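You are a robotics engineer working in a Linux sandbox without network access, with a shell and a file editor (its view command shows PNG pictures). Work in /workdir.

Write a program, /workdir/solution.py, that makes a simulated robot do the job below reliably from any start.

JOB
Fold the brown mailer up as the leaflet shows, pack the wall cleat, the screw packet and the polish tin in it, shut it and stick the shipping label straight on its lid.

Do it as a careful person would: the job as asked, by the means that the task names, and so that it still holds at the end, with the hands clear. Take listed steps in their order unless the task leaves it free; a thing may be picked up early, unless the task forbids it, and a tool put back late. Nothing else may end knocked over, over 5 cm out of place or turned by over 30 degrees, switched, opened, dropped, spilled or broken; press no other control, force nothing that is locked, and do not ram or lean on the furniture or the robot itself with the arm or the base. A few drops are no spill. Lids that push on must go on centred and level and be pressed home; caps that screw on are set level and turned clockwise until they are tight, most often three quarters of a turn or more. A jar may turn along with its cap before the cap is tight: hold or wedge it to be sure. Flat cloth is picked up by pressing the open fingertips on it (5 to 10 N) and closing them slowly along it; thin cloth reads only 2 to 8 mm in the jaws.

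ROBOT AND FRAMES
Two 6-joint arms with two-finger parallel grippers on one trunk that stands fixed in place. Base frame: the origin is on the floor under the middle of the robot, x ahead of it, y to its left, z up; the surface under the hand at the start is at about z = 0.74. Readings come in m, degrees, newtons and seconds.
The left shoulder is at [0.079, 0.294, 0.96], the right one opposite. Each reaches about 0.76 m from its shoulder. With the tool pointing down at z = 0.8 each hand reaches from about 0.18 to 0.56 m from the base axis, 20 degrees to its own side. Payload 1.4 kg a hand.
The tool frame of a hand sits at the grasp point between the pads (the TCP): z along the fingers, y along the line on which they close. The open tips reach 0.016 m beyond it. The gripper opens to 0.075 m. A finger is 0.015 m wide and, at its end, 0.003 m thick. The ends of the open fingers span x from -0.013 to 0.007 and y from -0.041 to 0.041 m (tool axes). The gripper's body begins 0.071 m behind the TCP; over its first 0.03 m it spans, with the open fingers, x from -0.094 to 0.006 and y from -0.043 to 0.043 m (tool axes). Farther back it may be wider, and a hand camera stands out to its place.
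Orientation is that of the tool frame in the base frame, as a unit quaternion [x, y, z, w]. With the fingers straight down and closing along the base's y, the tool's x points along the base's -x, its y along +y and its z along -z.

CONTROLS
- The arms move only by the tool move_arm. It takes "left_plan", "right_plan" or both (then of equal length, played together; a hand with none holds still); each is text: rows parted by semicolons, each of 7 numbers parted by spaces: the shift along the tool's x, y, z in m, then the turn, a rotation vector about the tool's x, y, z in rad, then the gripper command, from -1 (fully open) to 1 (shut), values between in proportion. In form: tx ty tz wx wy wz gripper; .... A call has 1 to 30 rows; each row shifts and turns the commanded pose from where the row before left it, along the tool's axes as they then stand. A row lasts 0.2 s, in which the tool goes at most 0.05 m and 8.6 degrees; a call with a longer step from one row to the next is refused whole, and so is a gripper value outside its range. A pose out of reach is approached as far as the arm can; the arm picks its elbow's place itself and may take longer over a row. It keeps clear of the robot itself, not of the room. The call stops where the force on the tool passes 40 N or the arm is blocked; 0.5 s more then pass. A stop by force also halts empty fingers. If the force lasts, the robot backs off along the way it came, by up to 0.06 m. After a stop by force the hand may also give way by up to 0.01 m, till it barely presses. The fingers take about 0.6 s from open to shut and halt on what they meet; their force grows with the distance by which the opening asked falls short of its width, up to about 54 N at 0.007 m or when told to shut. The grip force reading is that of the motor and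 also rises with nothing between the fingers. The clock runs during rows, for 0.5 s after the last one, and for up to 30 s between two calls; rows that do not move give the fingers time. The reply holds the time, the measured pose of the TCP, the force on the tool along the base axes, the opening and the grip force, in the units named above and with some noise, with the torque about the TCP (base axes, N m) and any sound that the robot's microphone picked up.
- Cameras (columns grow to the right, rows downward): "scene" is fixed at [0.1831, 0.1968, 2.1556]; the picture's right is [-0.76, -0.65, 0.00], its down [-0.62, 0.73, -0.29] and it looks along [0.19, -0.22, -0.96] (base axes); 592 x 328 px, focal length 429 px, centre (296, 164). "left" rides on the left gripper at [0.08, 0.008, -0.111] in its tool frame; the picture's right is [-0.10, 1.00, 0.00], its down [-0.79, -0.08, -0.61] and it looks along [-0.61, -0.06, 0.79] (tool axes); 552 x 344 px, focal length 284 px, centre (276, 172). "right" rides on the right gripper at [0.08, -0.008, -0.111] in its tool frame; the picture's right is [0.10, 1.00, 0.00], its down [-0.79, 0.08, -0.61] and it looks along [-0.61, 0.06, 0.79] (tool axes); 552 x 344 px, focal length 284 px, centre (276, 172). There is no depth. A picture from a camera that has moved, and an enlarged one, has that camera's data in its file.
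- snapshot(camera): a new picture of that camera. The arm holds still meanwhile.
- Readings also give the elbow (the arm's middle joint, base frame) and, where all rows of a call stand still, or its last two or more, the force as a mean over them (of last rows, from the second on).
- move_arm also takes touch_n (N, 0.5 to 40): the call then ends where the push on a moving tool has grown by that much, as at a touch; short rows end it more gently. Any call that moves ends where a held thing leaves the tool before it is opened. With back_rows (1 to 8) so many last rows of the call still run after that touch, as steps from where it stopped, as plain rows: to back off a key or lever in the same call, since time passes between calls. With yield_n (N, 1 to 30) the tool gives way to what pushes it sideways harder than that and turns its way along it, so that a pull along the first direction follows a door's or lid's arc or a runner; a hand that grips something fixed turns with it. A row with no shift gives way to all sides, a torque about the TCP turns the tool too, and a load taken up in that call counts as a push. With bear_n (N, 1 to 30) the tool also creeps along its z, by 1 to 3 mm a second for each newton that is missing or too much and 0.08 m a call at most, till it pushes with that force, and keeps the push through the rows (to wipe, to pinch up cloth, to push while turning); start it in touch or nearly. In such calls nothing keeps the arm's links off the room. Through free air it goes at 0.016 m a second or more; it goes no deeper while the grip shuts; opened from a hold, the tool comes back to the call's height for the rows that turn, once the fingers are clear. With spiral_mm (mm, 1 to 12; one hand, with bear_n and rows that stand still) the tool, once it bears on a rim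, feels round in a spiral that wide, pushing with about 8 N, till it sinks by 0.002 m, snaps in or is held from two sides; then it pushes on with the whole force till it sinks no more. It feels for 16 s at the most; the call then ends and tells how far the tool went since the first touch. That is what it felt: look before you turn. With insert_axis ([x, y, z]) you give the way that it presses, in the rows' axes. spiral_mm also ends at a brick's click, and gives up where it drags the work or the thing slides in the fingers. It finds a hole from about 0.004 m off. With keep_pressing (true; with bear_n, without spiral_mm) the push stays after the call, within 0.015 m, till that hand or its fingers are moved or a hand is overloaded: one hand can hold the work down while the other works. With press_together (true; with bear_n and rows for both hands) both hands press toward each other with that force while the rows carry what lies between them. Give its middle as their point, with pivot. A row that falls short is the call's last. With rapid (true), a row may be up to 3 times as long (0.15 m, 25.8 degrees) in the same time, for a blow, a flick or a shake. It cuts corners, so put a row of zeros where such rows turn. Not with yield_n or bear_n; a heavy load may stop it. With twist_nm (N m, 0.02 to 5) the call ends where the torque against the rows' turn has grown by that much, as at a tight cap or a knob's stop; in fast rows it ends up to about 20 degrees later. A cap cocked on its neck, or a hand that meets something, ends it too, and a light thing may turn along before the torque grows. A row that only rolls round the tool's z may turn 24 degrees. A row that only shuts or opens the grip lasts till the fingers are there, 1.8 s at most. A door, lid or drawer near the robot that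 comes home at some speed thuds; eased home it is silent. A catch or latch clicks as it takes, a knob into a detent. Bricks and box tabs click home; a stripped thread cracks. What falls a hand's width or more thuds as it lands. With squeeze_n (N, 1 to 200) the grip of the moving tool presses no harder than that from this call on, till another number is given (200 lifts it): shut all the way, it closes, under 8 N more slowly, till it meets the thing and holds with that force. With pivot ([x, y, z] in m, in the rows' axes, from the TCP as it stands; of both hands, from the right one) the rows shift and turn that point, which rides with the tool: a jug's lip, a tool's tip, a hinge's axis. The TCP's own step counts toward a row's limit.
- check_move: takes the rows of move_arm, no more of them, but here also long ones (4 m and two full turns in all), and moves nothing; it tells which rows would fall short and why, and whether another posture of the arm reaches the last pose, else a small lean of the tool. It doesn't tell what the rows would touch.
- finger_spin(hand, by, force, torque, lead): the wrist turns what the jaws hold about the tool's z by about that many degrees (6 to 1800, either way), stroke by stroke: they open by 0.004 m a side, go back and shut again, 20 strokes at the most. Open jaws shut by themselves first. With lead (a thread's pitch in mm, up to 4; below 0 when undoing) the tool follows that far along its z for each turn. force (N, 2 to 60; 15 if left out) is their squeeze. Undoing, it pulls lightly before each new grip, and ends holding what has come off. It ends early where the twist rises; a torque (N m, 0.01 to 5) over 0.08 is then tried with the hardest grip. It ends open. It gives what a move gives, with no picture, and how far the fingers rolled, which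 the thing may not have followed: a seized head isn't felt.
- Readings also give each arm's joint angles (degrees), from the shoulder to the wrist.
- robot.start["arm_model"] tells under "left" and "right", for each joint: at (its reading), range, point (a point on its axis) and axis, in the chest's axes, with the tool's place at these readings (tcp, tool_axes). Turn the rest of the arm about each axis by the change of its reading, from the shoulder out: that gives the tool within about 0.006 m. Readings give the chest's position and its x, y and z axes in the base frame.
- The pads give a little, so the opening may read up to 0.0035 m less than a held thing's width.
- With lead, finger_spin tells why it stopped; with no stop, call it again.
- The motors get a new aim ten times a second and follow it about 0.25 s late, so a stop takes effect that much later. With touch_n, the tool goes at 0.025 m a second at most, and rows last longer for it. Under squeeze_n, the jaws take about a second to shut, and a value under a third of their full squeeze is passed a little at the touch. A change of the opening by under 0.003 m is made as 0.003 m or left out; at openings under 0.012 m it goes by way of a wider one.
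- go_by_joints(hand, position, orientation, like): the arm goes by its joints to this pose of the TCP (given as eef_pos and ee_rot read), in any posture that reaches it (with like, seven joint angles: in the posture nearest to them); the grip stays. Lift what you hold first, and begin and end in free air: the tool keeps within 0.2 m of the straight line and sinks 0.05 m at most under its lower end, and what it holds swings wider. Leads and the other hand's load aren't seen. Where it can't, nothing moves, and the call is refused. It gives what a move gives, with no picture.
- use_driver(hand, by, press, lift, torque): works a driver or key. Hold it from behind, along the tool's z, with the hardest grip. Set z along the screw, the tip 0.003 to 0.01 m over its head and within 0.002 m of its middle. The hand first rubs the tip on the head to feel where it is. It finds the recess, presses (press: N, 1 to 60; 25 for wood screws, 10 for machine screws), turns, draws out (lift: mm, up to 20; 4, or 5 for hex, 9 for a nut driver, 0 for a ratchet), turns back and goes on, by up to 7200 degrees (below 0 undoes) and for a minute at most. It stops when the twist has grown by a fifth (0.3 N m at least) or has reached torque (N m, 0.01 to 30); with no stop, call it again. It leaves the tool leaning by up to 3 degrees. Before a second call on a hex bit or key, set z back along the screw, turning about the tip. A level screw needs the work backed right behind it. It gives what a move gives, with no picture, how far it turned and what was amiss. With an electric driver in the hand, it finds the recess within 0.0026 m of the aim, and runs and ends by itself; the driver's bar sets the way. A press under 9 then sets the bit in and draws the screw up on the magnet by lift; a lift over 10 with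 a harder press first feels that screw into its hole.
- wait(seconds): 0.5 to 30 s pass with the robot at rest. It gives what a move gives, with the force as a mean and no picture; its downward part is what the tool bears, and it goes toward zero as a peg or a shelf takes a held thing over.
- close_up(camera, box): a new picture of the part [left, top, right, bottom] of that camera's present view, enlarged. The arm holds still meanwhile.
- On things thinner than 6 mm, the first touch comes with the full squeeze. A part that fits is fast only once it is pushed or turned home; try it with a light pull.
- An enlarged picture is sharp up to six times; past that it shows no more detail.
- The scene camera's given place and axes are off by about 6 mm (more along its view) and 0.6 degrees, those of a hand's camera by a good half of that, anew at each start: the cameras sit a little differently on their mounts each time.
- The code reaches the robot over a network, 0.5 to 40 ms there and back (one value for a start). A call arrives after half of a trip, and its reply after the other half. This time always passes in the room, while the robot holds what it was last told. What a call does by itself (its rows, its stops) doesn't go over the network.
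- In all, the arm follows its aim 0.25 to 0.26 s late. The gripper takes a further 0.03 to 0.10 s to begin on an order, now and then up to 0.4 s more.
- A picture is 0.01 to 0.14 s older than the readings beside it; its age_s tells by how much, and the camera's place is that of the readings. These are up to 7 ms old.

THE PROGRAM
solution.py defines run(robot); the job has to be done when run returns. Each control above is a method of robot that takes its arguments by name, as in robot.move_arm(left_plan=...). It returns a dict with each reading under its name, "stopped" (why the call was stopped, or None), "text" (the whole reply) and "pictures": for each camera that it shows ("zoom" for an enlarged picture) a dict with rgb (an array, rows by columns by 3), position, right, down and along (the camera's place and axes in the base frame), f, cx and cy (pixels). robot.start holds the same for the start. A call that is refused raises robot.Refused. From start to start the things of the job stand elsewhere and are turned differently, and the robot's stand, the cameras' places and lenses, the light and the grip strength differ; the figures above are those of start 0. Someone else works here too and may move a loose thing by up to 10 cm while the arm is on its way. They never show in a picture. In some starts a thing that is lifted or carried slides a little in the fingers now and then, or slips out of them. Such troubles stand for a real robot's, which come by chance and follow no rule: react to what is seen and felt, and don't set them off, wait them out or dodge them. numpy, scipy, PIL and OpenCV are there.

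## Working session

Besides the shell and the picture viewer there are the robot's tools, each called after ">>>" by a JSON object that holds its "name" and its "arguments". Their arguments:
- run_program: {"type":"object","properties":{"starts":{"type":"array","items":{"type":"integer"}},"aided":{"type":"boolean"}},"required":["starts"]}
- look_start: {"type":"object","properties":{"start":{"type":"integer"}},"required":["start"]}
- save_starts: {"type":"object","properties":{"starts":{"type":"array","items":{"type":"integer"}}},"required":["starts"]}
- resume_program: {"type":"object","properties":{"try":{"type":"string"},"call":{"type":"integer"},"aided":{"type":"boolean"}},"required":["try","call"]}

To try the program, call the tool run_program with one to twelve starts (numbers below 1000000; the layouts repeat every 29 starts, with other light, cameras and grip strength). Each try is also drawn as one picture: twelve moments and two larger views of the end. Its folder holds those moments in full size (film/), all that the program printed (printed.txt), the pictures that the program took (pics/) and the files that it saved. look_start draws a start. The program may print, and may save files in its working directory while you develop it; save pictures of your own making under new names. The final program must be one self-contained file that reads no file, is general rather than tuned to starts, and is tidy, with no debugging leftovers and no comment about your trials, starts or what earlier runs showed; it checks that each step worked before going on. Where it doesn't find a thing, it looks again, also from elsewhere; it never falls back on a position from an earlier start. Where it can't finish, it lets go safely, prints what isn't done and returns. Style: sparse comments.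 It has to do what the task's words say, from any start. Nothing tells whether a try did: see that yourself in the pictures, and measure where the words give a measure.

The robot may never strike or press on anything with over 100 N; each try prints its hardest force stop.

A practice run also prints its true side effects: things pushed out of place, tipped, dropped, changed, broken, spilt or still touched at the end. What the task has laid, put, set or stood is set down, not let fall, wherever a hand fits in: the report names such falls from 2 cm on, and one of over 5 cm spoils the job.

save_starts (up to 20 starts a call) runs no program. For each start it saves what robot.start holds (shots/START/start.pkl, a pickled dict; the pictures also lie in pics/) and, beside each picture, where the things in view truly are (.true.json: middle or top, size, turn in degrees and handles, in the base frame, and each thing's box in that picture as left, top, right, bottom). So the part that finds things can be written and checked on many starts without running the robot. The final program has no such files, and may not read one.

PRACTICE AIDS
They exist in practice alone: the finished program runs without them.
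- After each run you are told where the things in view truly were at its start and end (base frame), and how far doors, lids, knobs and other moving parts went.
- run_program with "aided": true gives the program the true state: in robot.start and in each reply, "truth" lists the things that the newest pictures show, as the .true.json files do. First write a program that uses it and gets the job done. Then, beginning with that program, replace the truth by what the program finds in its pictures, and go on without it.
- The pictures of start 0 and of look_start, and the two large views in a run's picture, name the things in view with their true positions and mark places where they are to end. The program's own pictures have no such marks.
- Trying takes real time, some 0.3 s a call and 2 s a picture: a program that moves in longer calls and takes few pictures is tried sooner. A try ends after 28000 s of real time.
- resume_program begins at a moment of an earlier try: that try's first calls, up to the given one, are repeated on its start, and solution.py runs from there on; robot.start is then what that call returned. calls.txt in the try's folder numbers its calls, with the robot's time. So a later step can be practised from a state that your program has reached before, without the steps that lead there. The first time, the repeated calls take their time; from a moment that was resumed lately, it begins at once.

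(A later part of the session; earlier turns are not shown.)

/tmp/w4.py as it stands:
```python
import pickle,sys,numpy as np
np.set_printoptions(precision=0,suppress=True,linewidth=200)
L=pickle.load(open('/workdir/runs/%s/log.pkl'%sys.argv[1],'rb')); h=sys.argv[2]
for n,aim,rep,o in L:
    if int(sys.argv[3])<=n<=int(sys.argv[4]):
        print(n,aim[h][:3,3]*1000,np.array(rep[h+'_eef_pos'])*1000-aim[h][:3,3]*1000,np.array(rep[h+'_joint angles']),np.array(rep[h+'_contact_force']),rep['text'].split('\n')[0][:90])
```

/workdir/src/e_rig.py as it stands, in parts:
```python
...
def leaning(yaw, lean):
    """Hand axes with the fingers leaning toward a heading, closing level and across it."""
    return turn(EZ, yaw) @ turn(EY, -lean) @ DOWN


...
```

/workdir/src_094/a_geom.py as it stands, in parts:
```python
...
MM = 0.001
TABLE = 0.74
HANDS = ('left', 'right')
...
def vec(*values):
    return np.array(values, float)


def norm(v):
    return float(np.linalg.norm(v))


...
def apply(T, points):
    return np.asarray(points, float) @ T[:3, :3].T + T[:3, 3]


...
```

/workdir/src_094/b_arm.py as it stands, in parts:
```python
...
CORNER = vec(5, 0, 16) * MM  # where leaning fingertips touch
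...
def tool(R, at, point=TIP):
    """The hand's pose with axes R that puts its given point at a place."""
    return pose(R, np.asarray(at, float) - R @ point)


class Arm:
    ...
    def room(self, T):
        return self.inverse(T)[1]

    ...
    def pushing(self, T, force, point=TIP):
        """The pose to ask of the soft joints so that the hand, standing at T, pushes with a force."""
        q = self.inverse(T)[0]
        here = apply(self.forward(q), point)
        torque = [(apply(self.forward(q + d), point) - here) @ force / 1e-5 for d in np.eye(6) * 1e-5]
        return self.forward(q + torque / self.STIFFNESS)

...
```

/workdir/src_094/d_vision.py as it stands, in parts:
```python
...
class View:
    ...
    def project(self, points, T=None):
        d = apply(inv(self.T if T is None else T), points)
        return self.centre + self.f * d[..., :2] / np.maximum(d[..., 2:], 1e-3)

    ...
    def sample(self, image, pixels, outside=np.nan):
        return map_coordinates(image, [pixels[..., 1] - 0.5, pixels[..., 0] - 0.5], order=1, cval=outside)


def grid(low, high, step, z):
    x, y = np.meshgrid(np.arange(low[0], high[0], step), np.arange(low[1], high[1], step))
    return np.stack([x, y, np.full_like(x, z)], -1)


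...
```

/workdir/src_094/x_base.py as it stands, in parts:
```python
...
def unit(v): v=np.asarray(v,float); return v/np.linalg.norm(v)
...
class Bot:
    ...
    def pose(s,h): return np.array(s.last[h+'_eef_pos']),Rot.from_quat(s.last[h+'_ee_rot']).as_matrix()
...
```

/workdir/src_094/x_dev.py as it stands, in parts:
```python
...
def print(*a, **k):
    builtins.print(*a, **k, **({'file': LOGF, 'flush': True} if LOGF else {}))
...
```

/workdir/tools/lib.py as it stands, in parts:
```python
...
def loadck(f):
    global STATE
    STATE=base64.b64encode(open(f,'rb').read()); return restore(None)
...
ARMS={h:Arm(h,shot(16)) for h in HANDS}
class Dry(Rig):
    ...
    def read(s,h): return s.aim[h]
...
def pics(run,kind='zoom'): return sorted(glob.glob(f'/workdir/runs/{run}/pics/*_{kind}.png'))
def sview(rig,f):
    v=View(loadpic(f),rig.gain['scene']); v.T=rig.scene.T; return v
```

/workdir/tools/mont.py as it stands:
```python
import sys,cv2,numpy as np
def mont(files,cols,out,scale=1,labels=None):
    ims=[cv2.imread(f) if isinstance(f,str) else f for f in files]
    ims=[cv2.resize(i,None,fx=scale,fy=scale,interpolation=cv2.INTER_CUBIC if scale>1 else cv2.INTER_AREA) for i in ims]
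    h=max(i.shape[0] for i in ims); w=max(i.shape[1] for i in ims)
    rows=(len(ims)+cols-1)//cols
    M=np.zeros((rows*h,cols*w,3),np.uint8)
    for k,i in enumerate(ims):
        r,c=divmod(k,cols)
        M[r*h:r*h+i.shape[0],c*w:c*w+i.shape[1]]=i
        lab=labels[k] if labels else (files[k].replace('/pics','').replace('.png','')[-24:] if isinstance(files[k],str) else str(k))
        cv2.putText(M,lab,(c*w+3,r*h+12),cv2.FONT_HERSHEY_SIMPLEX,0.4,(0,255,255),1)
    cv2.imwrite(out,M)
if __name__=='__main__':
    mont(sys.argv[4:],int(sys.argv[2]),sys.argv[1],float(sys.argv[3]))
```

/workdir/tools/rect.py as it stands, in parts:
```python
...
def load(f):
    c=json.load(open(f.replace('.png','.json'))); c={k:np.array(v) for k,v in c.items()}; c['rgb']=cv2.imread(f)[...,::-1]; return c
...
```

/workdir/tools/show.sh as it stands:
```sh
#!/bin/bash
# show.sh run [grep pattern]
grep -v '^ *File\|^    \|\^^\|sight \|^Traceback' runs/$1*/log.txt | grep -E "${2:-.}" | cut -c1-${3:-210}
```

```bash
cd /workdir && for d in runs/095_*; do echo "$(basename $d) $(grep -E '^CK' $d/log.txt | awk '{printf "%s:%s ",$2,$3}')"; grep -E 'Looking again|STOPPED.*force|^\[[0-9]+\] level' $d/log.txt | cut -c1-130 | uniq -c; done
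```

```text
095_start348 1:46 2:107 3:166 4:223 5:296 6:374 7:438 8:464 9:522 
095_start350 1:46 
      1   [64] STOPPED stopped in row 3 (left hand): the force on the tool passed its limit at 40 N (the readings are from after the stop)
      1   [65] STOPPED stopped in row 2 (left hand): the force on the tool passed its limit at 40 N (the readings are from after the stop)
      1 Looking again, as stopped in row 2 (left hand): the force on the tool passed its limit at 40 N (the readings are from after the st
      1   [67] STOPPED stopped in row 4 (left hand): the force on the tool passed its limit at 50 N (the readings are from after the stop)
      1   [69] STOPPED stopped in row 4 (left hand): the force on the tool passed its limit at 56 N (the readings are from after the stop)
      1   [71] STOPPED stopped in row 5 (left hand): the force on the tool passed its limit at 60 N (the readings are from after the stop)
      1   [74] STOPPED stopped in row 3 (left hand): the force on the tool passed its limit at 40 N (the readings are from after the stop)
095_start353 1:46 2:241 3:299 4:399 5:466 6:545 7:603 8:625 9:679 
      1   [152] STOPPED stopped in row 30 (right hand): the force on the tool passed its limit at 40 N (the readings are from after the st
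      1 Looking again, as stopped in row 30 (right hand): the force on the tool passed its limit at 40 N (the readings are from after the 
095_start354 1:46 2:123 3:181 4:227 5:307 6:423 7:481 8:506 9:564 
      2 Looking again, as the screw packet is no longer where it was
095_start356 1:46 2:160 3:220 4:266 5:320 
      4 Looking again, as the wall cleat is not firmly in the fingers
      1 Looking again, as the polish tin is no longer where it was
      1 Looking again, as the polish tin is not between the fingers
      1 Looking again, as the polish tin is no longer where it was
095_start357 1:51 2:85 3:144 4:190 5:268 6:344 7:402 8:427 9:486 
095_start359 1:46 2:163 3:221 4:265 5:326 6:404 7:460 8:483 9:553 
095_start368 1:49 2:205 3:265 4:360 5:427 6:506 7:562 8:586 9:651 
      1   [128] STOPPED stopped in row 9 (right hand): the force on the tool passed its limit at 40 N (the readings are from after the sto
      1 Looking again, as stopped in row 9 (right hand): the force on the tool passed its limit at 40 N (the readings are from after the s
      1   [150] STOPPED stopped in row 8 (right hand): the force on the tool passed its limit at 40 N (the readings are from after the sto
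      1 Looking again, as stopped in row 8 (right hand): the force on the tool passed its limit at 40 N (the readings are from after the s
      1   [172] STOPPED stopped in row 11 (right hand): the force on the tool passed its limit at 40 N (the readings are from after the st
      1 Looking again, as stopped in row 11 (right hand): the force on the tool passed its limit at 40 N (the readings are from after the 
      1   [193] STOPPED stopped in row 9 (right hand): the force on the tool passed its limit at 40 N (the readings are from after the sto
      1 Looking again, as stopped in row 9 (right hand): the force on the tool passed its limit at 40 N (the readings are from after the s
      1   [313] STOPPED stopped in row 8 (left hand): the force on the tool passed its limit at 40 N (the readings are from after the stop
      1 Looking again, as the right hand has not got the front ear flat on its wall
      1 [325] level 0.07 tipped 0.06
      1 Looking again, as the right hand has not got the front ear flat on its wall
      1 [344] level 0.63 tipped 0.40
095_start372 1:51 2:114 3:172 4:226 5:283 6:367 7:423 8:447 9:508 
095_start373 1:49 2:133 3:194 4:249 5:312 6:389 7:445 8:469 9:525 
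095_start374 1:49 2:121 3:206 4:251 5:326 6:400 7:457 8:481 9:540 
095_start376 1:46 2:90 3:148 4:205 5:274 6:349 7:405 8:428 9:498 
```

```bash
cd /workdir && cat > /tmp/a2.py <<'EOF'
exec(open('/workdir/tools/lib.py').read())
for d in sorted(glob.glob('/workdir/runs/08[78]_start*')+glob.glob('/workdir/runs/09[0-5]_start*'),key=lambda d:int(d.split('start')[1])%29):
    if os.path.exists(d+'/ck_1.pkl'):
        rig,st=loadck(d+'/ck_1.pkl'); b=rig.bench; n=int(d.split('start')[1])
        print(n%29,n,[round(v*1000) for v in (b.front,b.back,b.left,b.right)],end=' | ')
EOF
python3 /tmp/a2.py; python3 /tmp/w4.py 095_start350 left 61 76 | cut -c1-150; ls runs/095_start350/pics | tail; tools/show.sh 088_start2 'stage|set|STOPPED' 150 | head
```

```text
0 0 [310, 820, 390, -530] | 0 348 [310, 820, 390, -530] | 1 1 [260, 760, 435, -480] | 2 2 [260, 760, 390, -530] | 2 350 [260, 760, 465, -530] | 3 3 [310, 825, 335, -580] | 4 4 [160, 620, 390, -530] | 4 4 [160, 620, 390, -530] | 4 4 [160, 620, 390, -530] | 4 4 [160, 620, 390, -530] | 4 4 [160, 620, 390, -530] | 4 323 [175, 620, 385, -530] | 5 5 [260, 740, 435, -480] | 5 5 [260, 740, 435, -480] | 5 5 [260, 740, 435, -480] | 5 324 [260, 735, 440, -480] | 5 353 [260, 740, 440, -480] | 5 5 [260, 740, 435, -480] | 6 6 [310, 790, 340, -580] | 6 6 [310, 790, 340, -580] | 6 354 [310, 790, 340, -580] | 6 325 [310, 790, 340, -580] | 7 7 [260, 765, 440, -480] | 7 7 [260, 765, 440, -480] | 7 7 [260, 765, 440, -480] | 8 8 [310, 815, 390, -525] | 8 327 [310, 815, 390, -530] | 8 356 [310, 820, 390, -530] | 8 8 [310, 815, 390, -525] | 9 9 [260, 770, 440, -480] | 9 357 [260, 770, 440, -475] | 10 10 [205, 705, 390, -530] | 11 11 [260, 755, 385, -530] | 11 11 [260, 755, 385, -530] | 11 330 [260, 755, 350, -525] | 11 11 [260, 755, 385, -530] | 11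 359 [260, 755, 390, -530] | 11 11 [260, 755, 385, -530] | 12 12 [260, 740, 440, -480] | 12 331 [260, 745, 440, -480] | 13 13 [260, 760, 335, -580] | 14 14 [165, 660, 440, -480] | 14 14 [165, 660, 440, -480] | 14 14 [165, 660, 440, -480] | 14 14 [165, 660, 440, -480] | 14 333 [170, 660, 440, -480] | 14 14 [165, 660, 440, -480] | 15 15 [260, 775, 340, -580] | 15 15 [260, 775, 340, -580] | 15 15 [260, 775, 340, -580] | 16 16 [255, 765, 440, -480] | 17 17 [310, 820, 235, -680] | 17 17 [310, 820, 235, -680] | 17 17 [310, 820, 235, -680] | 17 17 [310, 820, 235, -680] | 17 17 [310, 820, 235, -680] | 17 336 [310, 815, 240, -680] | 18 18 [215, 710, 385, -530] | 18 18 [215, 710, 385, -530] | 19 19 [155, 675, 440, -480] | 19 19 [155, 675, 440, -480] | 19 19 [155, 675, 440, -480] | 20 20 [210, 710, 390, -525] | 20 20 [210, 710, 390, -525] | 20 368 [210, 710, 390, -530] | 21 21 [260, 755, 340, -580] | 21 21 [260, 755, 340, -580] | 22 22 [260, 775, 390, -530] | 22 22 [260, 775, 390, -530] | 22 341 [260, 775, 390, -530] | 23 23 [185, 660, 440, -475] | 23 23 [185, 660, 440, -480] | 24 372 [210, 725, 390, -530] | 24 24 [210, 725, 390, -530] | 24 24 [210, 725, 390, -530] | 24 343 [210, 720, 390, -530] | 25 25 [210, 730, 390, -525] | 25 373 [210, 730, 390, -530] | 26 345 [260, 765, 440, -480] | 26 374 [260, 765, 440, -480] | 27 346 [260, 750, 440, -480] | 27 27 [260, 750, 440, -480] | 28 28 [260, 780, 440, -480] | 28 376 [260, 780, 445, -475] | 61 [420. 283. 753.] [0. 2. 2.] [ 2. 43.  0. 98. 37. 91.  6.] [ 4. -1.  5.] time_s: 73.2
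62 [419. 283. 794.] [ 2.  1. -4.] [ 2. 39.  0. 97. 43. 91.  6.] [ 1.  1. -3.] time_s: 74.7
63 [340. 422. 794.] [  8. -18.   0.] [-20.  28.   0. 114.  37.  87. -16.] [  7. -17.   8.] time_s: 76.8
64 [343. 408. 784.] [0. 0. 0.] [-20.  30.   0. 114.  35.  88. -17.] [ 2.  1. -3.] time_s: 77.9
65 [343. 395. 791.] [0. 0. 0.] [-20.  29.   0. 114.  38.  84. -16.] [ 2. -1. -3.] time_s: 79.0
66 [343. 395. 791.] [-0.  0. -0.] [-20.  29.   0. 114.  38.  84. -16.] [-1. -1. -2.] time_s: 80.4
67 [344. 390. 795.] [0. 0. 0.] [-20.  29.   0. 113.  39.  81. -17.] [-0.  2. -6.] time_s: 82.0
68 [344. 390. 795.] [-0.  0. -1.] [-20.  29.   0. 113.  39.  81. -17.] [ 1. -0. -0.] time_s: 83.3
69 [344. 386. 799.] [0. 0. 0.] [-21.  28.   0. 113.  40.  79. -18.] [ 1.  1. -2.] time_s: 84.5
70 [344. 387. 799.] [-0.  0. -0.] [-21.  28.   0. 113.  40.  79. -18.] [ 4.  2. -1.] time_s: 85.7
71 [347. 386. 813.] [0. 0. 0.] [-21.  27.   0. 112.  42.  77. -18.] [ 2.  3. -4.] time_s: 87.2
74 [347. 384. 811.] [0. 0. 0.] [-20.  26.   0. 114.  40.  78. -18.] [ 3.  3. -6.] time_s: 90.0
058_zoom.json
058_zoom.png
060_left.json
060_left.png
089_scene.json
089_scene.png
090_left.json
090_left.png
091_right.json
091_right.png
runs/088_start2/log.txt:[50] stage wall cleat [330. 357.]
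runs/088_start2/log.txt:[69] stage screw packet [460. 357.]
runs/088_start2/log.txt:[84] set [ 0.3 -0.2  2.8] [0.  0.2 1.6]
runs/088_start2/log.txt:  [99] STOPPED stopped in row 7 (left hand): the force on the tool passed its limit at 40 N (the readings are from after the s
runs/088_start2/log.txt:[230]   set r [ 36.4 -12.8  34. ] [-9.1 -0.3 13.3] w34.1 
runs/088_start20/log.txt:[53] stage wall cleat [320. 357.]
runs/088_start20/log.txt:[66] set [0.6 1.5 3.2] [ 1.  -2.1  2. ]
runs/088_start20/log.txt:[72] stage polish tin [250. 297.]
runs/088_start20/log.txt:[88] set [ 0.3 -1.3  3.6] [-0.2  0.   1.5]
runs/088_start20/log.txt:[94] stage screw packet [440. 347.]
```

View /workdir/runs/095_start350/film.png

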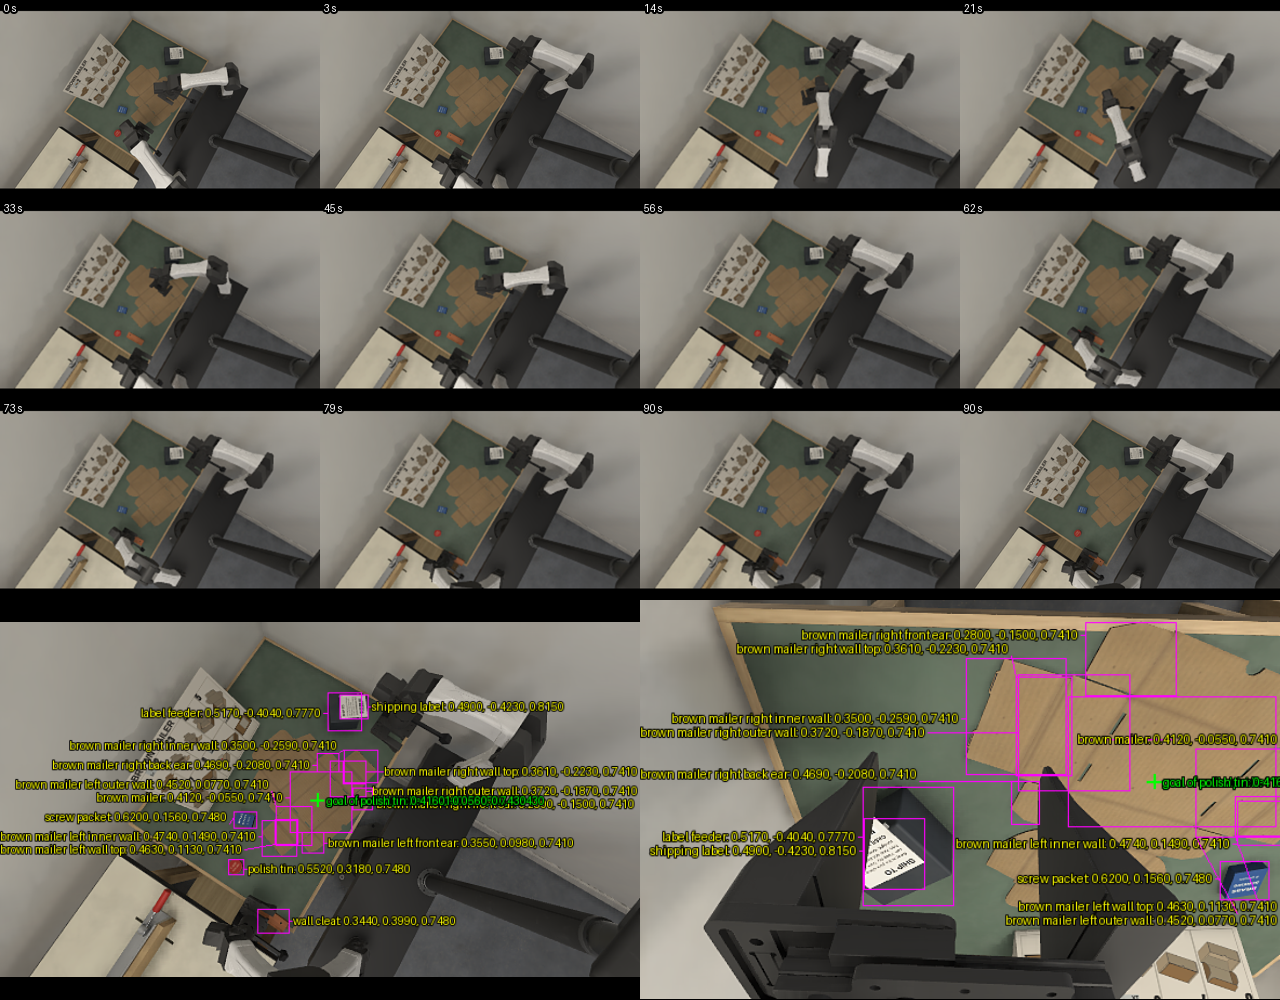

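```bash
cd /workdir && cat > /tmp/a3.py <<'EOF'
exec(open('/workdir/tools/lib.py').read())
ims=[]
for d in ('095_start350','093_start330','093_start323','095_start356'):
    rig,st=loadck(f'/workdir/runs/{d}/ck_1.pkl')
    views=[sview(rig,f) for f in pics(d,'scene')[:2]]
    step, low = 5 * MM, vec(0.1, -0.95)
    ground = grid(low, (1.15, 0.75), step, TABLE)
    mat=np.zeros(ground.shape[:2],bool)
    for v in views: mat|=v.sample(v.green,v.project(ground),0)>0.07
    mat = cv2.morphologyEx(np.uint8(mat), cv2.MORPH_OPEN, np.ones((3, 3), np.uint8))
    v=views[1]; px=v.project(ground)
    im=np.stack([v.sample(v.rgb[...,c],px,0) for c in (2,1,0)],-1).clip(0,255).astype(np.uint8)
    im2=im.copy(); im2[mat>0]=(0,255,0)
    ims.append(np.vstack([np.rot90(x,1)[:,::-1] for x in (im,im2)]))
    y=ground[:,0,1]; print(d,[(round(a*1000),int(b)) for a,b in zip(y,mat.sum(1)) if 0.33<a<0.5])
cv2.imwrite('/tmp/m.png',np.hstack(ims))
EOF
python3 /tmp/a3.py
```

```text
095_start350 [(330, 107), (335, 105), (340, 107), (345, 110), (350, 116), (355, 128), (360, 129), (365, 130), (370, 127), (375, 120), (380, 120), (385, 118), (390, 75), (395, 0), (400, 0), (405, 0), (410, 7), (415, 13), (420, 13), (425, 10), (430, 11), (435, 15), (440, 15), (445, 12), (450, 21), (455, 25), (460, 24), (465, 18), (470, 13), (475, 13), (480, 10), (485, 0), (490, 0), (495, 0)]
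093_start330 [(330, 108), (335, 107), (340, 107), (345, 107), (350, 99), (355, 0), (360, 0), (365, 0), (370, 0), (375, 0), (380, 0), (385, 0), (390, 0), (395, 0), (400, 0), (405, 0), (410, 0), (415, 0), (420, 0), (425, 0), (430, 0), (435, 0), (440, 0), (445, 0), (450, 0), (455, 0), (460, 0), (465, 0), (470, 0), (475, 0), (480, 0), (485, 0), (490, 0), (495, 0)]
093_start323 [(330, 96), (335, 95), (340, 94), (345, 93), (350, 94), (355, 94), (360, 95), (365, 96), (370, 122), (375, 123), (380, 117), (385, 112), (390, 0), (395, 0), (400, 0), (405, 0), (410, 0), (415, 0), (420, 0), (425, 0), (430, 0), (435, 0), (440, 0), (445, 0), (450, 0), (455, 0), (460, 0), (465, 0), (470, 0), (475, 0), (480, 0), (485, 0), (490, 0), (495, 0)]
095_start356 [(330, 119), (335, 120), (340, 118), (345, 119), (350, 119), (355, 120), (360, 119), (365, 121), (370, 121), (375, 124), (380, 126), (385, 126), (390, 117), (395, 0), (400, 0), (405, 0), (410, 0), (415, 0), (420, 0), (425, 0), (430, 0), (435, 0), (440, 0), (445, 0), (450, 0), (455, 0), (460, 0), (465, 0), (470, 0), (475, 0), (480, 0), (485, 0), (490, 0), (495, 0)]
```

View /tmp/m.png

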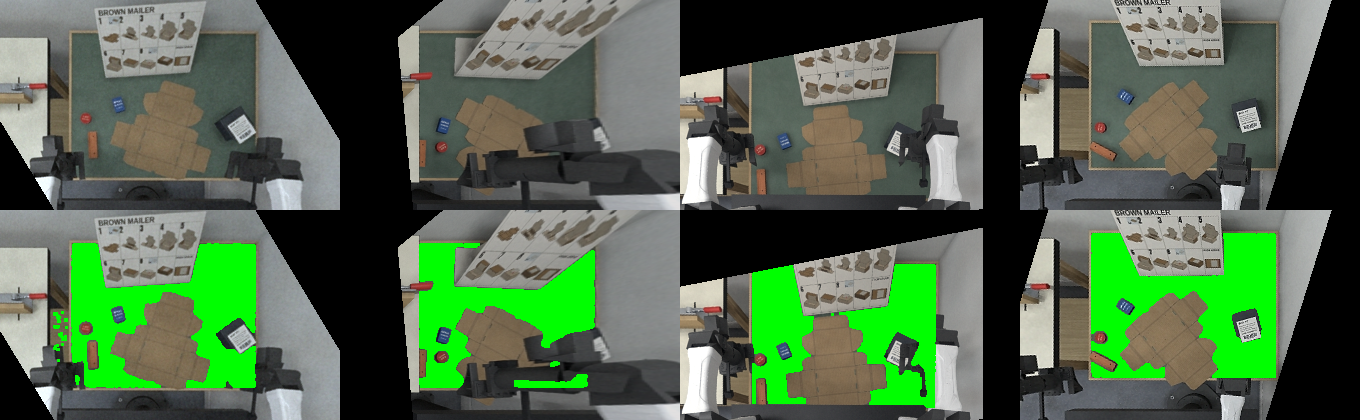

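```bash
cd /workdir && tools/show.sh 095_start356 '.' 150 | sed -n '/CK 1/,/CK 2/p' | grep -vE 'lower|packet 0|tin 0' | head -50; grep -E 'cleat' runs/095_start356/log.txt | cut -c1-90 | head -14
```

```text
CK 1 46 t 56.0
[49]    cleat 0.95 [381.3 329.7] 152 | [387. 327. 748.] 152.0
[50] seen [543.3  26.4] 130.6 0.90 | (543 27 131 0) 
[50] stage screw packet [-60.  40.   0.]
[57] shove 4 [ 1.1  0.2 -1.8] [-3.3  0.7  6.8] 39
[58]   end [-1.7  5.1 -3. ] [ 6.8 -1.4  4.5]
[63]    cleat 0.95 [381.5 332.3] 152 | [387. 327. 748.] 152.0
[64] seen [543.2  26.4] 130.6 0.89 | (543 27 131 0) 
[64] stage wall cleat [380. 377.]
[66]    cleat 0.95 [385.6 327.2] 152 | [387. 327. 748.] 152.0
[72] low [-1.2  1.2  0.4] [ 2.2 -1.6  6.8]
[73] held 43.2
[78] set [0.  0.3 2.4] [-1.1  0.3  2. ]
[83]    cleat 0.92 [379.3 377.9] 90 | [383. 375. 748.] 91.0
[84] seen [543.2  26.4] 130.6 0.89 | (543 27 131 0) 
[84] steer 50 -100 -45 294 10 10 [411.4  40. ] -179.4
[93] shove 10 [-2.6  0.8 -1.6] [-6.4  3.2  7.4] 27 [-3.8 -1.8 -1.7] [-3.7 -1.8  6.8] 15
[95]   end [-8.9 -6.9 -1.3] [5.3 1.  6.8] [30.4  2.7 -1.1] [-5.5 -2.4  4.7]
[101]    cleat 0.92 [378.5 377.6] 90 | [383. 375. 748.] 91.0
[104] seen [449.5  51.1] 174.0 0.83 | (449 52 174 0) 
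[104] steer -50 -100 45 294 10 10 [370.3  23.1] -136.0
[111] shove 10 [-2.   0.8 -1.3] [ 4.3 -1.2  6.2] 15 [-1.2 -0.7 -1.6] [ 2.1 -0.6  6.3] 15
[112]   end [-5.6 -8.1 -0.8] [4.5 3.  7.7] [28.9 13.6 -0.4] [-7.3 -2.3  4. ]
[118]    cleat 0.92 [379.1 378.2] 90 | [383. 375. 748.] 91.0
[121] seen [383.3  33.8] -154.8 0.80 | (383 34 -155 0) 
[121] steer -210 0 122 205 10 10 [354.8  -1.8] -107.7
[130] shove 10 [-0.6  0.8 -1.7] [ 0.9 -0.4  8. ] 27 [-0.8 -1.7 -2.2] [-0.8  0.2  9.9] 15
[132]   end [-10.1   1.1  -2.5] [4.7 0.7 6.2] [19.8  9.  -1.9] [-9.2 -4.   9.8]
[138]    cleat 0.92 [379.  378.3] 90 | [383. 375. 748.] 91.0
[141] seen [370.   7.] -111.0 0.85 | (370 7 -111 0) 
[141] steer -210 0 122 205 6 6 [352.  -0.] -90.0
[150] shove 6 [-3.3  0.3 -2.1] [ 2.7 -1.2  7. ] 15 [-1.2 -0.4 -1.1] [3.2 0.1 6.1] 15
[151]   end [ 4.6  8.2 -2.5] [ 0.  -5.9 10.1] [11.7 23.5 -0.3] [ 6.3 -0.1  7.3]
[157]    cleat 0.91 [378.5 379.6] 91 | [383. 375. 748.] 91.0
[160] seen [357.4   7.6] -94.1 0.79 | (357 8 -94 0) 
CK 2 160 t 230.7
[49]    cleat 0.95 [381.3 329.7] 152 | [387. 327. 748.] 152.0
[63]    cleat 0.95 [381.5 332.3] 152 | [387. 327. 748.] 152.0
[64] stage wall cleat [380. 377.]
[66]    cleat 0.95 [385.6 327.2] 152 | [387. 327. 748.] 152.0
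[83]    cleat 0.92 [379.3 377.9] 90 | [383. 375. 748.] 91.0
[101]    cleat 0.92 [378.5 377.6] 90 | [383. 375. 748.] 91.0
[118]    cleat 0.92 [379.1 378.2] 90 | [383. 375. 748.] 91.0
[138]    cleat 0.92 [379.  378.3] 90 | [383. 375. 748.] 91.0
[157]    cleat 0.91 [378.5 379.6] 91 | [383. 375. 748.] 91.0
[323]    cleat 0.91 [379.1 378.4] 90 | [383. 375. 748.] 91.0
[325]    cleat 0.95 [380.2 379. ] 90 | [383. 375. 748.] 91.0
Looking again, as the wall cleat is not firmly in the fingers
[340] in box wall cleat 0.00
[343]    cleat 0.92 [379.2 377.7] 90 | [383. 375. 748.] 91.0
```

```bash
cd /workdir && tools/show.sh 095_start368 'steer|shove|  end|seen|STOPPED' 150 | sed -n '/steer/,$p' | head -32 | cut -c1-140; echo; tools/show.sh 095_start353 'steer|shove|  end|seen|STOPPED' 150 | sed -n '/steer/,$p' | head -28| cut -c1-140;  tools/show.sh 095_start368 '.' 150 | sed -n '/^\[30[0-9]\]/,/CK 4/p' | head -42
```

```text
[116] steer -210 0 210 0 5 5 [352.   0.] -90.0
[127] shove 5 [-0.7  1.3 -2.6] [-0.5  0.2 10.6] 15 [ 0.9 -0.3 -1. ] [-2.2 -0.4 11.1] 15
  [128] STOPPED stopped in row 9 (right hand): the force on the tool passed its limit at 40 N (the readings are from after the stop); the co
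[140] seen [325.2 -47.6] -95.1 0.86 | (325 -46 -95 0) 
[140] steer -210 0 210 0 4 4 [352.  -0.] -90.0
[149] shove 4 [-2.2  1.2 -2.1] [-0.6 -0.5  5.5] 15 [-0.8 -1.6 -1. ] [-1.9 -0.3  8.2] 15
  [150] STOPPED stopped in row 8 (right hand): the force on the tool passed its limit at 40 N (the readings are from after the stop); the co
[162] seen [332.5 -35.1] -94.8 0.84 | (333 -33 -95 0) 
[162] steer -210 0 210 0 4 4 [352.   0.] -90.0
[171] shove 4 [-2.1 -0.  -2.6] [-0.4  0.6  7.5] 15 [-0.6  0.4 -0.9] [-1.6 -1.3  8.5] 15
  [172] STOPPED stopped in row 11 (right hand): the force on the tool passed its limit at 40 N (the readings are from after the stop); the c
[184] seen [342.1 -21.7] -93.5 0.87 | (342 -20 -93 0) 
[184] steer -210 0 210 0 3 3 [352.   0.] -90.0
[192] shove 3 [-1.   0.3 -2.8] [-2.9  0.9  8.4] 15 [-2.4 -1.2 -0.9] [-1.  -1.  10.2] 15
  [193] STOPPED stopped in row 9 (right hand): the force on the tool passed its limit at 40 N (the readings are from after the stop); the co
[205] seen [345.8 -12.4] -93.0 0.90 | (346 -11 -93 0) 
[223] seen [345.9 -12.3] -93.0 0.86 Lbe=92 | (346 -10 -93 0) 
[240] seen [345.8 -12.3] -92.9 0.85 Rbe=92 | (346 -11 -93 0) Rbe=92
[265] seen [372.7  -0.5] -90.5 0.82 back=46 | (373 1 -90 0) Lbe=89
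[281] seen [378.7  -7. ] -89.5 0.70 front=29 back=44 | (378 -5 -89 0) Rbe=92
[291] seen [378.7  -7.1] -89.4 0.71 front=74 | (379 -5 -89 0) Lfe=-22 Rbe=92 Rfe=-22
[306] seen [381.1  -9. ] -91.2 0.70 | (381 -7 -91 0) Lfe=91 Rbe=92 Rfe=-22
  [313] STOPPED stopped in row 8 (left hand): the force on the tool passed its limit at 40 N (the readings are from after the stop); the com
[328] seen [399.9  22.7] -76.7 0.54 | (400 25 -77 0) Lbe=89 Lfe=90 Rfe=-12
[345] seen [399.2  25.4] -75.6 0.54 | (399 27 -75 0) Lbe=89 Lfe=90 Rfe=-11
[360] seen [399.8  27.1] -74.2 0.58 | (400 29 -74 0) Lbe=89 Lfe=90 Rfe=91
[374] seen [381.8   1.2] -91.1 0.73 back=41 | (382 3 -91 0) Lfe=90 Rbe=89 Rfe=90
[382] seen [373.   -5.8] -85.5 0.70 back=89 | (373 -4 -85 0) back=89 front=86 Lbe=91 Lfe=90 Rbe=96
[404] seen [382.5  58.7] -89.0 0.61 | (383 61 -89 0) back=90 front=88 Lbe=90 Lfe=90 Linner=100 Louter=90 Ltop=80 Rfe=90
  [414] STOPPED stopped in row 2 (right hand): the held thing left the tool; the commanded pose is now the measured one
[427] seen [373.5 -34.7] -71.3 0.53 lid=0 | (374 -33 -71 0) front=89 Louter=90 Ltop=80 Rbe=90 Rinner=99 Router=90 Rtop=80
[452] seen [374.6 -34.5] -71.2 0.53 lid=-0 | (374 -33 -71 0) Linner=100 Louter=90 Ltop=80 Rbe=90 Rinner=99 Router=90 Rtop=80

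[104] steer 210 0 -122 205 10 10 [488.   38.5] 129.9
[113] shove 10 [-1.6  1.  -1.5] [ 0.5 -0.5 10. ] 27 [-0.6  0.  -1.4] [-2.  -0.4  8.1] 3
[115]   end [-13.8  -1.7  -4.2] [ 5.9 -0.1  3.3] [11.1  3.9 -1.7] [-7.7 -3.8 10.8]
[124] seen [578.5  -7.4] 107.2 0.93 | (578 -7 107 0) 
[124] steer 210 0 -210 0 10 10 [493.1 -31.4] 58.4
[132] shove 10 [-1.2  0.4 -1.5] [-5.6  1.2  8.1] 27 [-1.5  1.1 -0.6] [-6.1 -0.8  9.1] 27
[134]   end [ 22.4 -22.7   0.1] [-8.6  4.4  3.8] [-12.9   6.1  -3.6] [ 6.9 -1.8  3.2]
[143] seen [546.1 -40.4] 81.7 0.94 | (546 -40 82 0) 
[143] steer 122 205 -210 0 10 10 [474.9 -50.2] 33.2
[151] shove 10 [-1.4  0.2 -1.9] [-1.5  0.6 10.1] 15 [ 0.2 -0.  -1.1] [ 2.  -0.3  6.7] 3
  [152] STOPPED stopped in row 30 (right hand): the force on the tool passed its limit at 40 N (the readings are from after the stop); the c
[166] seen [498.2 -56.1] 40.9 0.89 | (498 -56 41 0) 
[166] steer 45 294 -50 -100 10 10 [441.2 -60. ] -0.76
[174] shove 10 [-2.3 -0.7 -1.4] [-1.4  1.5  7.9] 15 [-1.3 -0.4 -1.4] [-1.8 -1.1  9.4] 15
[176]   end [20.1 -2.1 -1.7] [-9.3 -0.3  8.9] [-0.2  6.6 -2.5] [ 6.5 -2.3 12.1]
[185] seen [454.7 -61.8] 5.8 0.92 | (454 -61 6 0) 
[185] steer -45 294 50 -100 10 10 [400.2 -43. ] -44.2
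[193] shove 10 [-1.3  0.6 -1.3] [-0.4  0.2  5.8] 15 [-1.4  0.7 -0.8] [-2.9 -2.5  6.9] 15
[195]   end [ 28.6 -12.1  -0.9] [-9.4  3.9  3.4] [-0.5  6.7 -1.6] [ 5.7 -2.9 14. ]
[204] seen [410.5 -49.6] -27.9 0.88 | (410 -49 -28 0) 
[204] steer -122 205 130 -100 10 10 [383.3 -12.6] -77.9
[212] shove 10 [-1.8  0.4 -1.8] [-3.4  1.1  7.2] 15 [ 0.1 -1.4 -1.2] [-1.5 -0.5  6.5] 3
[213]   end [ 30.  -17.2  -0.3] [-8.7  3.6  3.9] [ 6.7  0.5 -3.1] [ 8.9 -6.6 22. ]
[222] seen [385.6 -13.6] -71.8 0.89 | (385 -13 -72 0) 
[222] steer -122 205 210 0 5 5 [352.   0.] -90.0
[231] shove 5 [ 0.1  0.2 -1.7] [ 4.5 -1.6  9. ] 15 [-0.8  0.3 -0.8] [ 4.5 -0.   7.1] 3
[232]   end [ 26.7 -22.   -0.4] [ 5.5 -1.7  6.4] [ 3.3 -0.2 -3.2] [ 8.7 -1.6 17.9]
[241] seen [360.2  -5.6] -88.7 0.86 | (360 -5 -89 0) 
[300]   shut l [ 73.2 -62.2  36.2] [ 0.5  0.5 -0. ] w7.7 
[301]   open l [ 72.4 -54.9  38. ] [-1.6  1.3  1.5] w21.8 
[302]   free l [117.6 -49.1  99.4] [ 2.4 -3.6 -1.3] w49.6 
[306] seen [381.1  -9. ] -91.2 0.70 | (381 -7 -91 0) Lfe=91 Rbe=92 Rfe=-22
[309]   held l [ 51.4 -55.7   0.4] [ 2.6  1.  17.4] w0.0 
[311]   behind r [ 159.2 -124.5   35.3] [-4.4 -3.   8.6] w19.4 
[312]   90 r [154.  -87.7  34.8] [ -9.5 -13.5  10.7] w59.5 
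  [313] STOPPED stopped in row 8 (left hand): the force on the tool passed its limit at 40 N (the readings are from after the stop); the commanded pos
[315]   150 r [105.7 -66.9  35.6] [-0.1 -0.2  0. ] w19.7 
[316]   shut r [ 75.2 -64.8  37.5] [ 2.4  1.1 -1.6] w0.0 
Looking again, as the right hand has not got the front ear flat on its wall
[325] level 0.07 tipped 0.06
[328] seen [399.9  22.7] -76.7 0.54 | (400 25 -77 0) Lbe=89 Lfe=90 Rfe=-12
[332]   held l [ 53.2 -59.   -0.2] [ 1.8  0.2 19.9] w0.0 
[334]   behind r [ 154.4 -118.5   41.1] [-2.4 -2.1  8.8] w19.4 
[335]   90 r [114.8 -57.6  40.2] [-2.5 -2.7  1.3] w59.5 
[336]   150 r [ 71.3 -60.1  39.9] [-0.9 -1.2  1.6] w19.7 
[337]   shut r [ 72.  -66.   37.5] [-0.  -0.8 -0.4] w3.4 
Looking again, as the right hand has not got the front ear flat on its wall
[344] level 0.63 tipped 0.40
[345] seen [399.2  25.4] -75.6 0.54 | (399 27 -75 0) Lbe=89 Lfe=90 Rfe=-11
[349]   held l [ 53.4 -58.6  -0.1] [-0.4  0.9 16.8] w0.0 
[351]   behind r [ 150.5 -100.9   39.1] [-0.2 -0.4  1.7] w20.1 
[352]   90 r [114.8 -53.2  41.3] [-2.7 -2.3  1.7] w59.8 
[353]   150 r [ 76.1 -61.2  38.8] [ 0.2 -2.4  1.4] w20.2 
[354]   shut r [ 74.7 -64.6  37.5] [1.7 0.7 0.3] w6.8 
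[355]   open r [ 75.  -58.2  39.3] [-4.3 -2.4  0.6] w21.9 
[356]   free r [120.8 -52.1 100. ] [ 4.   2.7 -0.4] w50.0 
[360] seen [399.8  27.1] -74.2 0.58 | (400 29 -74 0) Lbe=89 Lfe=90 Rfe=91
CK 4 360 t 601.0
```

```bash
cd /workdir && cat > /tmp/s1.py <<'EOF'
exec(open('/workdir/tools/lib.py').read())
def C(arm,T):
    p=apply(T,CORNER); return np.stack([(apply(arm.pushing(T,e*0.1,CORNER),CORNER)-p)*1e4 for e in np.eye(3)],1)
arm=ARMS['right']
print('radius: lean -> r (dN/dF), Czz')
for rad in (0.2,0.25,0.3,0.35,0.4,0.45,0.5):
    o=[]
    for lean in (-8,3,9,15,27):
        T=tool(leaning(0,lean),arm.base*(1,1,0)+vec(rad,0,TABLE+0.003),CORNER); c=C(arm,T)
        o.append('%3d: r%5.1f z%.2f xx%.1f room%3.0f'%(lean,c[0,2]/c[2,2],c[2,2],c[0,0],arm.room(T)))
    print(rad,' | '.join(o))
for d in sorted(glob.glob('/workdir/runs/095_*')):
    L={n:(a,r) for n,a,r,o in pickle.load(open(d+'/log.pkl','rb'))}; lines=open(d+'/log.txt').read().split('\n')
    rig,_=loadck(d+'/ck_1.pkl')
    for i,l in enumerate(lines):
        m=re.match(r'\[(\d+)\] shove',l)
        if m and 'steer' in lines[i-1]:
            n=int(m[1]); n2=min(k for k in L if k>n); o=[]
            for h in HANDS:
                P=lambda r:pose(Rotation.from_quat(r[h+'_ee_rot']).as_matrix(),r[h+'_eef_pos'])
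                A,B=P(L[n][1]),P(L[n2][1]); F=np.array(L[n2][1][h+'_contact_force']); arm=rig.arm[h]
                w=apply(B,CORNER)-apply(A,CORNER); w[2]=0; ln=norm(w); w=unit(w)
                rs=[(lambda c:c[2]@w/c[2,2])(C(arm,T)) for T in (A,B)]
                o.append('%s len%4.0f lean%3.0f r %4.1f %4.1f N0 %4.1f N %4.1f F %4.1f'%(h[0],ln*1000,np.degrees(np.arccos(-A[2,2])),*rs,L[n][1][h+'_contact_force'][2],F[2],-F@w))
            print(d[-3:],n,' | '.join(o),(L[n2][1]['stopped'] or '')[10:32])
EOF
python3 /tmp/s1.py
```

```text
radius: lean -> r (dN/dF), Czz
0.2  -8: r -1.7 z0.59 xx5.0 room 43 |   3: r -0.7 z0.26 xx5.5 room 32 |   9: r  1.5 z0.21 xx5.6 room 25 |  15: r  3.2 z0.26 xx5.6 room 19 |  27: r  2.8 z0.61 xx5.3 room  6
0.25  -8: r -1.3 z0.69 xx5.0 room 52 |   3: r -0.3 z0.36 xx5.4 room 44 |   9: r  1.2 z0.31 xx5.5 room 37 |  15: r  2.5 z0.36 xx5.5 room 30 |  27: r  2.5 z0.71 xx5.2 room 17
0.3  -8: r -1.0 z0.81 xx4.9 room 45 |   3: r -0.0 z0.49 xx5.3 room 57 |   9: r  1.0 z0.44 xx5.5 room 50 |  15: r  1.9 z0.49 xx5.5 room 43 |  27: r  2.2 z0.84 xx5.2 room 29
0.35  -8: r -0.8 z0.96 xx4.7 room 37 |   3: r  0.1 z0.64 xx5.2 room 48 |   9: r  0.9 z0.60 xx5.4 room 53 |  15: r  1.6 z0.64 xx5.4 room 56 |  27: r  1.9 z1.01 xx5.2 room 42
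0.4  -8: r -0.6 z1.13 xx4.6 room 26 |   3: r  0.1 z0.82 xx5.1 room 38 |   9: r  0.8 z0.78 xx5.3 room 44 |  15: r  1.3 z0.83 xx5.3 room 49 |  27: r  1.7 z1.19 xx5.1 room 55
0.45  -8: r -0.5 z1.32 xx4.3 room -1 |   3: r  0.1 z1.02 xx5.0 room 25 |   9: r  0.7 z0.98 xx5.1 room 33 |  15: r  1.1 z1.03 xx5.2 room 39 |  27: r  1.5 z1.41 xx5.0 room 50
0.5  -8: r 19.8 z-24.63 xx-482.6 room-28 |   3: r-20.5 z0.46 xx-4.9 room -6 |   9: r  0.5 z1.21 xx5.0 room 17 |  15: r  0.9 z1.27 xx5.0 room 26 |  27: r  1.3 z1.65 xx4.9 room 40
348 97 l len  92 lean 15 r -0.9 -0.7 N0  7.7 N  8.8 F  6.7 | r len 137 lean  2 r -0.4 -0.9 N0  6.8 N 16.7 F  8.9 
353 113 l len 248 lean 25 r -1.1 -2.2 N0 10.4 N  3.3 F  5.6 | r len 106 lean  5 r  0.2  0.2 N0  7.9 N 10.8 F  7.5 
353 132 l len 130 lean 25 r  1.3  1.0 N0  7.9 N  3.8 F  9.6 | r len 270 lean 29 r -1.0 -1.9 N0  9.5 N  3.2 F  6.9 
353 151 l len 139 lean 13 r  0.6  0.8 N0  9.0 N  1.3 F -2.2 | r len 226 lean  5 r -0.2 -0.5 N0  7.4 N  6.5 F  1.3  row 30 (right hand): 
353 174 l len 176 lean 13 r  1.5  1.0 N0  6.9 N  8.9 F  9.2 | r len 136 lean 17 r -1.0 -1.6 N0 10.2 N 12.1 F  6.7 
353 193 l len 226 lean 14 r  1.6  0.8 N0  6.3 N  3.4 F  9.9 | r len 149 lean 17 r -1.0 -1.6 N0  5.8 N 14.0 F  6.0 
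353 212 l len 200 lean 13 r  1.4  0.9 N0  8.6 N  3.9 F  9.4 | r len 166 lean  5 r -0.3 -0.9 N0  6.5 N 22.0 F 10.3 
353 231 l len  78 lean 14 r  0.6  0.7 N0  9.1 N  6.4 F -4.3 | r len  95 lean  5 r -0.4 -1.1 N0  8.2 N 17.9 F  8.8 
354 113 l len 210 lean 12 r -0.7 -2.0 N0  7.0 N 10.4 F  5.5 | r len 144 lean 13 r  0.1  0.3 N0  6.7 N  7.0 F  8.6 
356 93 l len 231 lean 23 r -1.0 -1.8 N0  7.5 N  6.8 F  5.3 | r len 152 lean 14 r  1.4  1.2 N0  6.8 N  4.7 F  4.4 
356 111 l len 176 lean 12 r -0.7 -1.4 N0  5.5 N  7.7 F  4.8 | r len 200 lean 14 r  1.7  1.0 N0  6.8 N  4.0 F  7.6 
356 130 l len 180 lean 23 r -1.1 -1.9 N0  6.8 N  6.2 F  4.0 | r len 177 lean 14 r  1.8  1.0 N0 11.7 N  9.8 F  9.8 
356 150 l len  87 lean 11 r -1.0 -1.7 N0  7.7 N 10.1 F  1.0 | r len  97 lean 14 r  0.7  0.7 N0  5.5 N  7.3 F -3.3 
357 77 l len  64 lean 17 r -1.6 -2.2 N0  6.5 N 10.7 F  5.2 | r len  15 lean 14 r -0.4 -0.6 N0  5.7 N 12.0 F  7.4 
359 100 l len 165 lean 18 r  1.2  1.0 N0  8.8 N  7.9 F  7.6 | r len 207 lean  3 r -0.6 -1.0 N0  7.2 N 13.3 F  8.3 
359 119 l len 212 lean 18 r  2.2  1.1 N0  8.6 N 10.2 F  8.7 | r len 149 lean 14 r -0.9 -1.7 N0  9.3 N 11.9 F  6.6 
359 137 l len 187 lean 18 r  1.8  1.0 N0  9.5 N  6.0 F  7.7 | r len 178 lean  3 r -0.3 -0.6 N0  6.8 N 18.3 F  9.3 
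359 155 l len  24 lean 18 r  0.2  0.2 N0  6.7 N 12.0 F  2.3 | r len  60 lean 14 r -0.9 -1.0 N0  7.8 N 11.4 F  5.9 
368 127 l len  16 lean 15 r -0.2 -0.4 N0 10.7 N  7.5 F -1.2 | r len  14 lean 15 r  1.7  0.7 N0 11.5 N  5.1 F -2.1  row 9 (right hand): t
368 149 l len  20 lean 15 r -0.2 -0.3 N0  5.9 N  4.8 F -1.4 | r len  20 lean 15 r  1.9  1.1 N0  8.9 N  3.6 F -2.8  row 8 (right hand): t
368 171 l len  25 lean 15 r -0.3 -0.4 N0  7.5 N  4.8 F -0.6 | r len  24 lean 15 r  1.8  0.7 N0  8.8 N  4.6 F -2.4  row 11 (right hand): 
368 192 l len  12 lean 16 r -0.5 -0.7 N0  8.4 N  3.2 F -1.9 | r len  14 lean 15 r  1.8  1.1 N0 10.6 N  4.8 F -3.7  row 9 (right hand): t
372 104 l len  49 lean 17 r  1.0  0.9 N0  8.6 N  6.4 F  9.4 | r len 126 lean 13 r -0.9 -1.5 N0  7.6 N  8.6 F  5.6 
373 123 l len  66 lean 18 r  0.4  0.6 N0  7.9 N 15.7 F  7.8 | r len  78 lean 14 r  0.8  0.8 N0  7.4 N  7.4 F  9.4 
374 113 l len  24 lean 16 r  0.6  0.7 N0  8.4 N  9.2 F -6.4 | r len  11 lean 18 r -1.8 -1.8 N0  8.4 N 16.7 F -5.5 
376 80 l len  59 lean 14 r  0.4  0.5 N0  6.9 N  8.9 F  4.1 | r len  91 lean 17 r -1.4 -1.9 N0  7.9 N 11.2 F  5.8 
```

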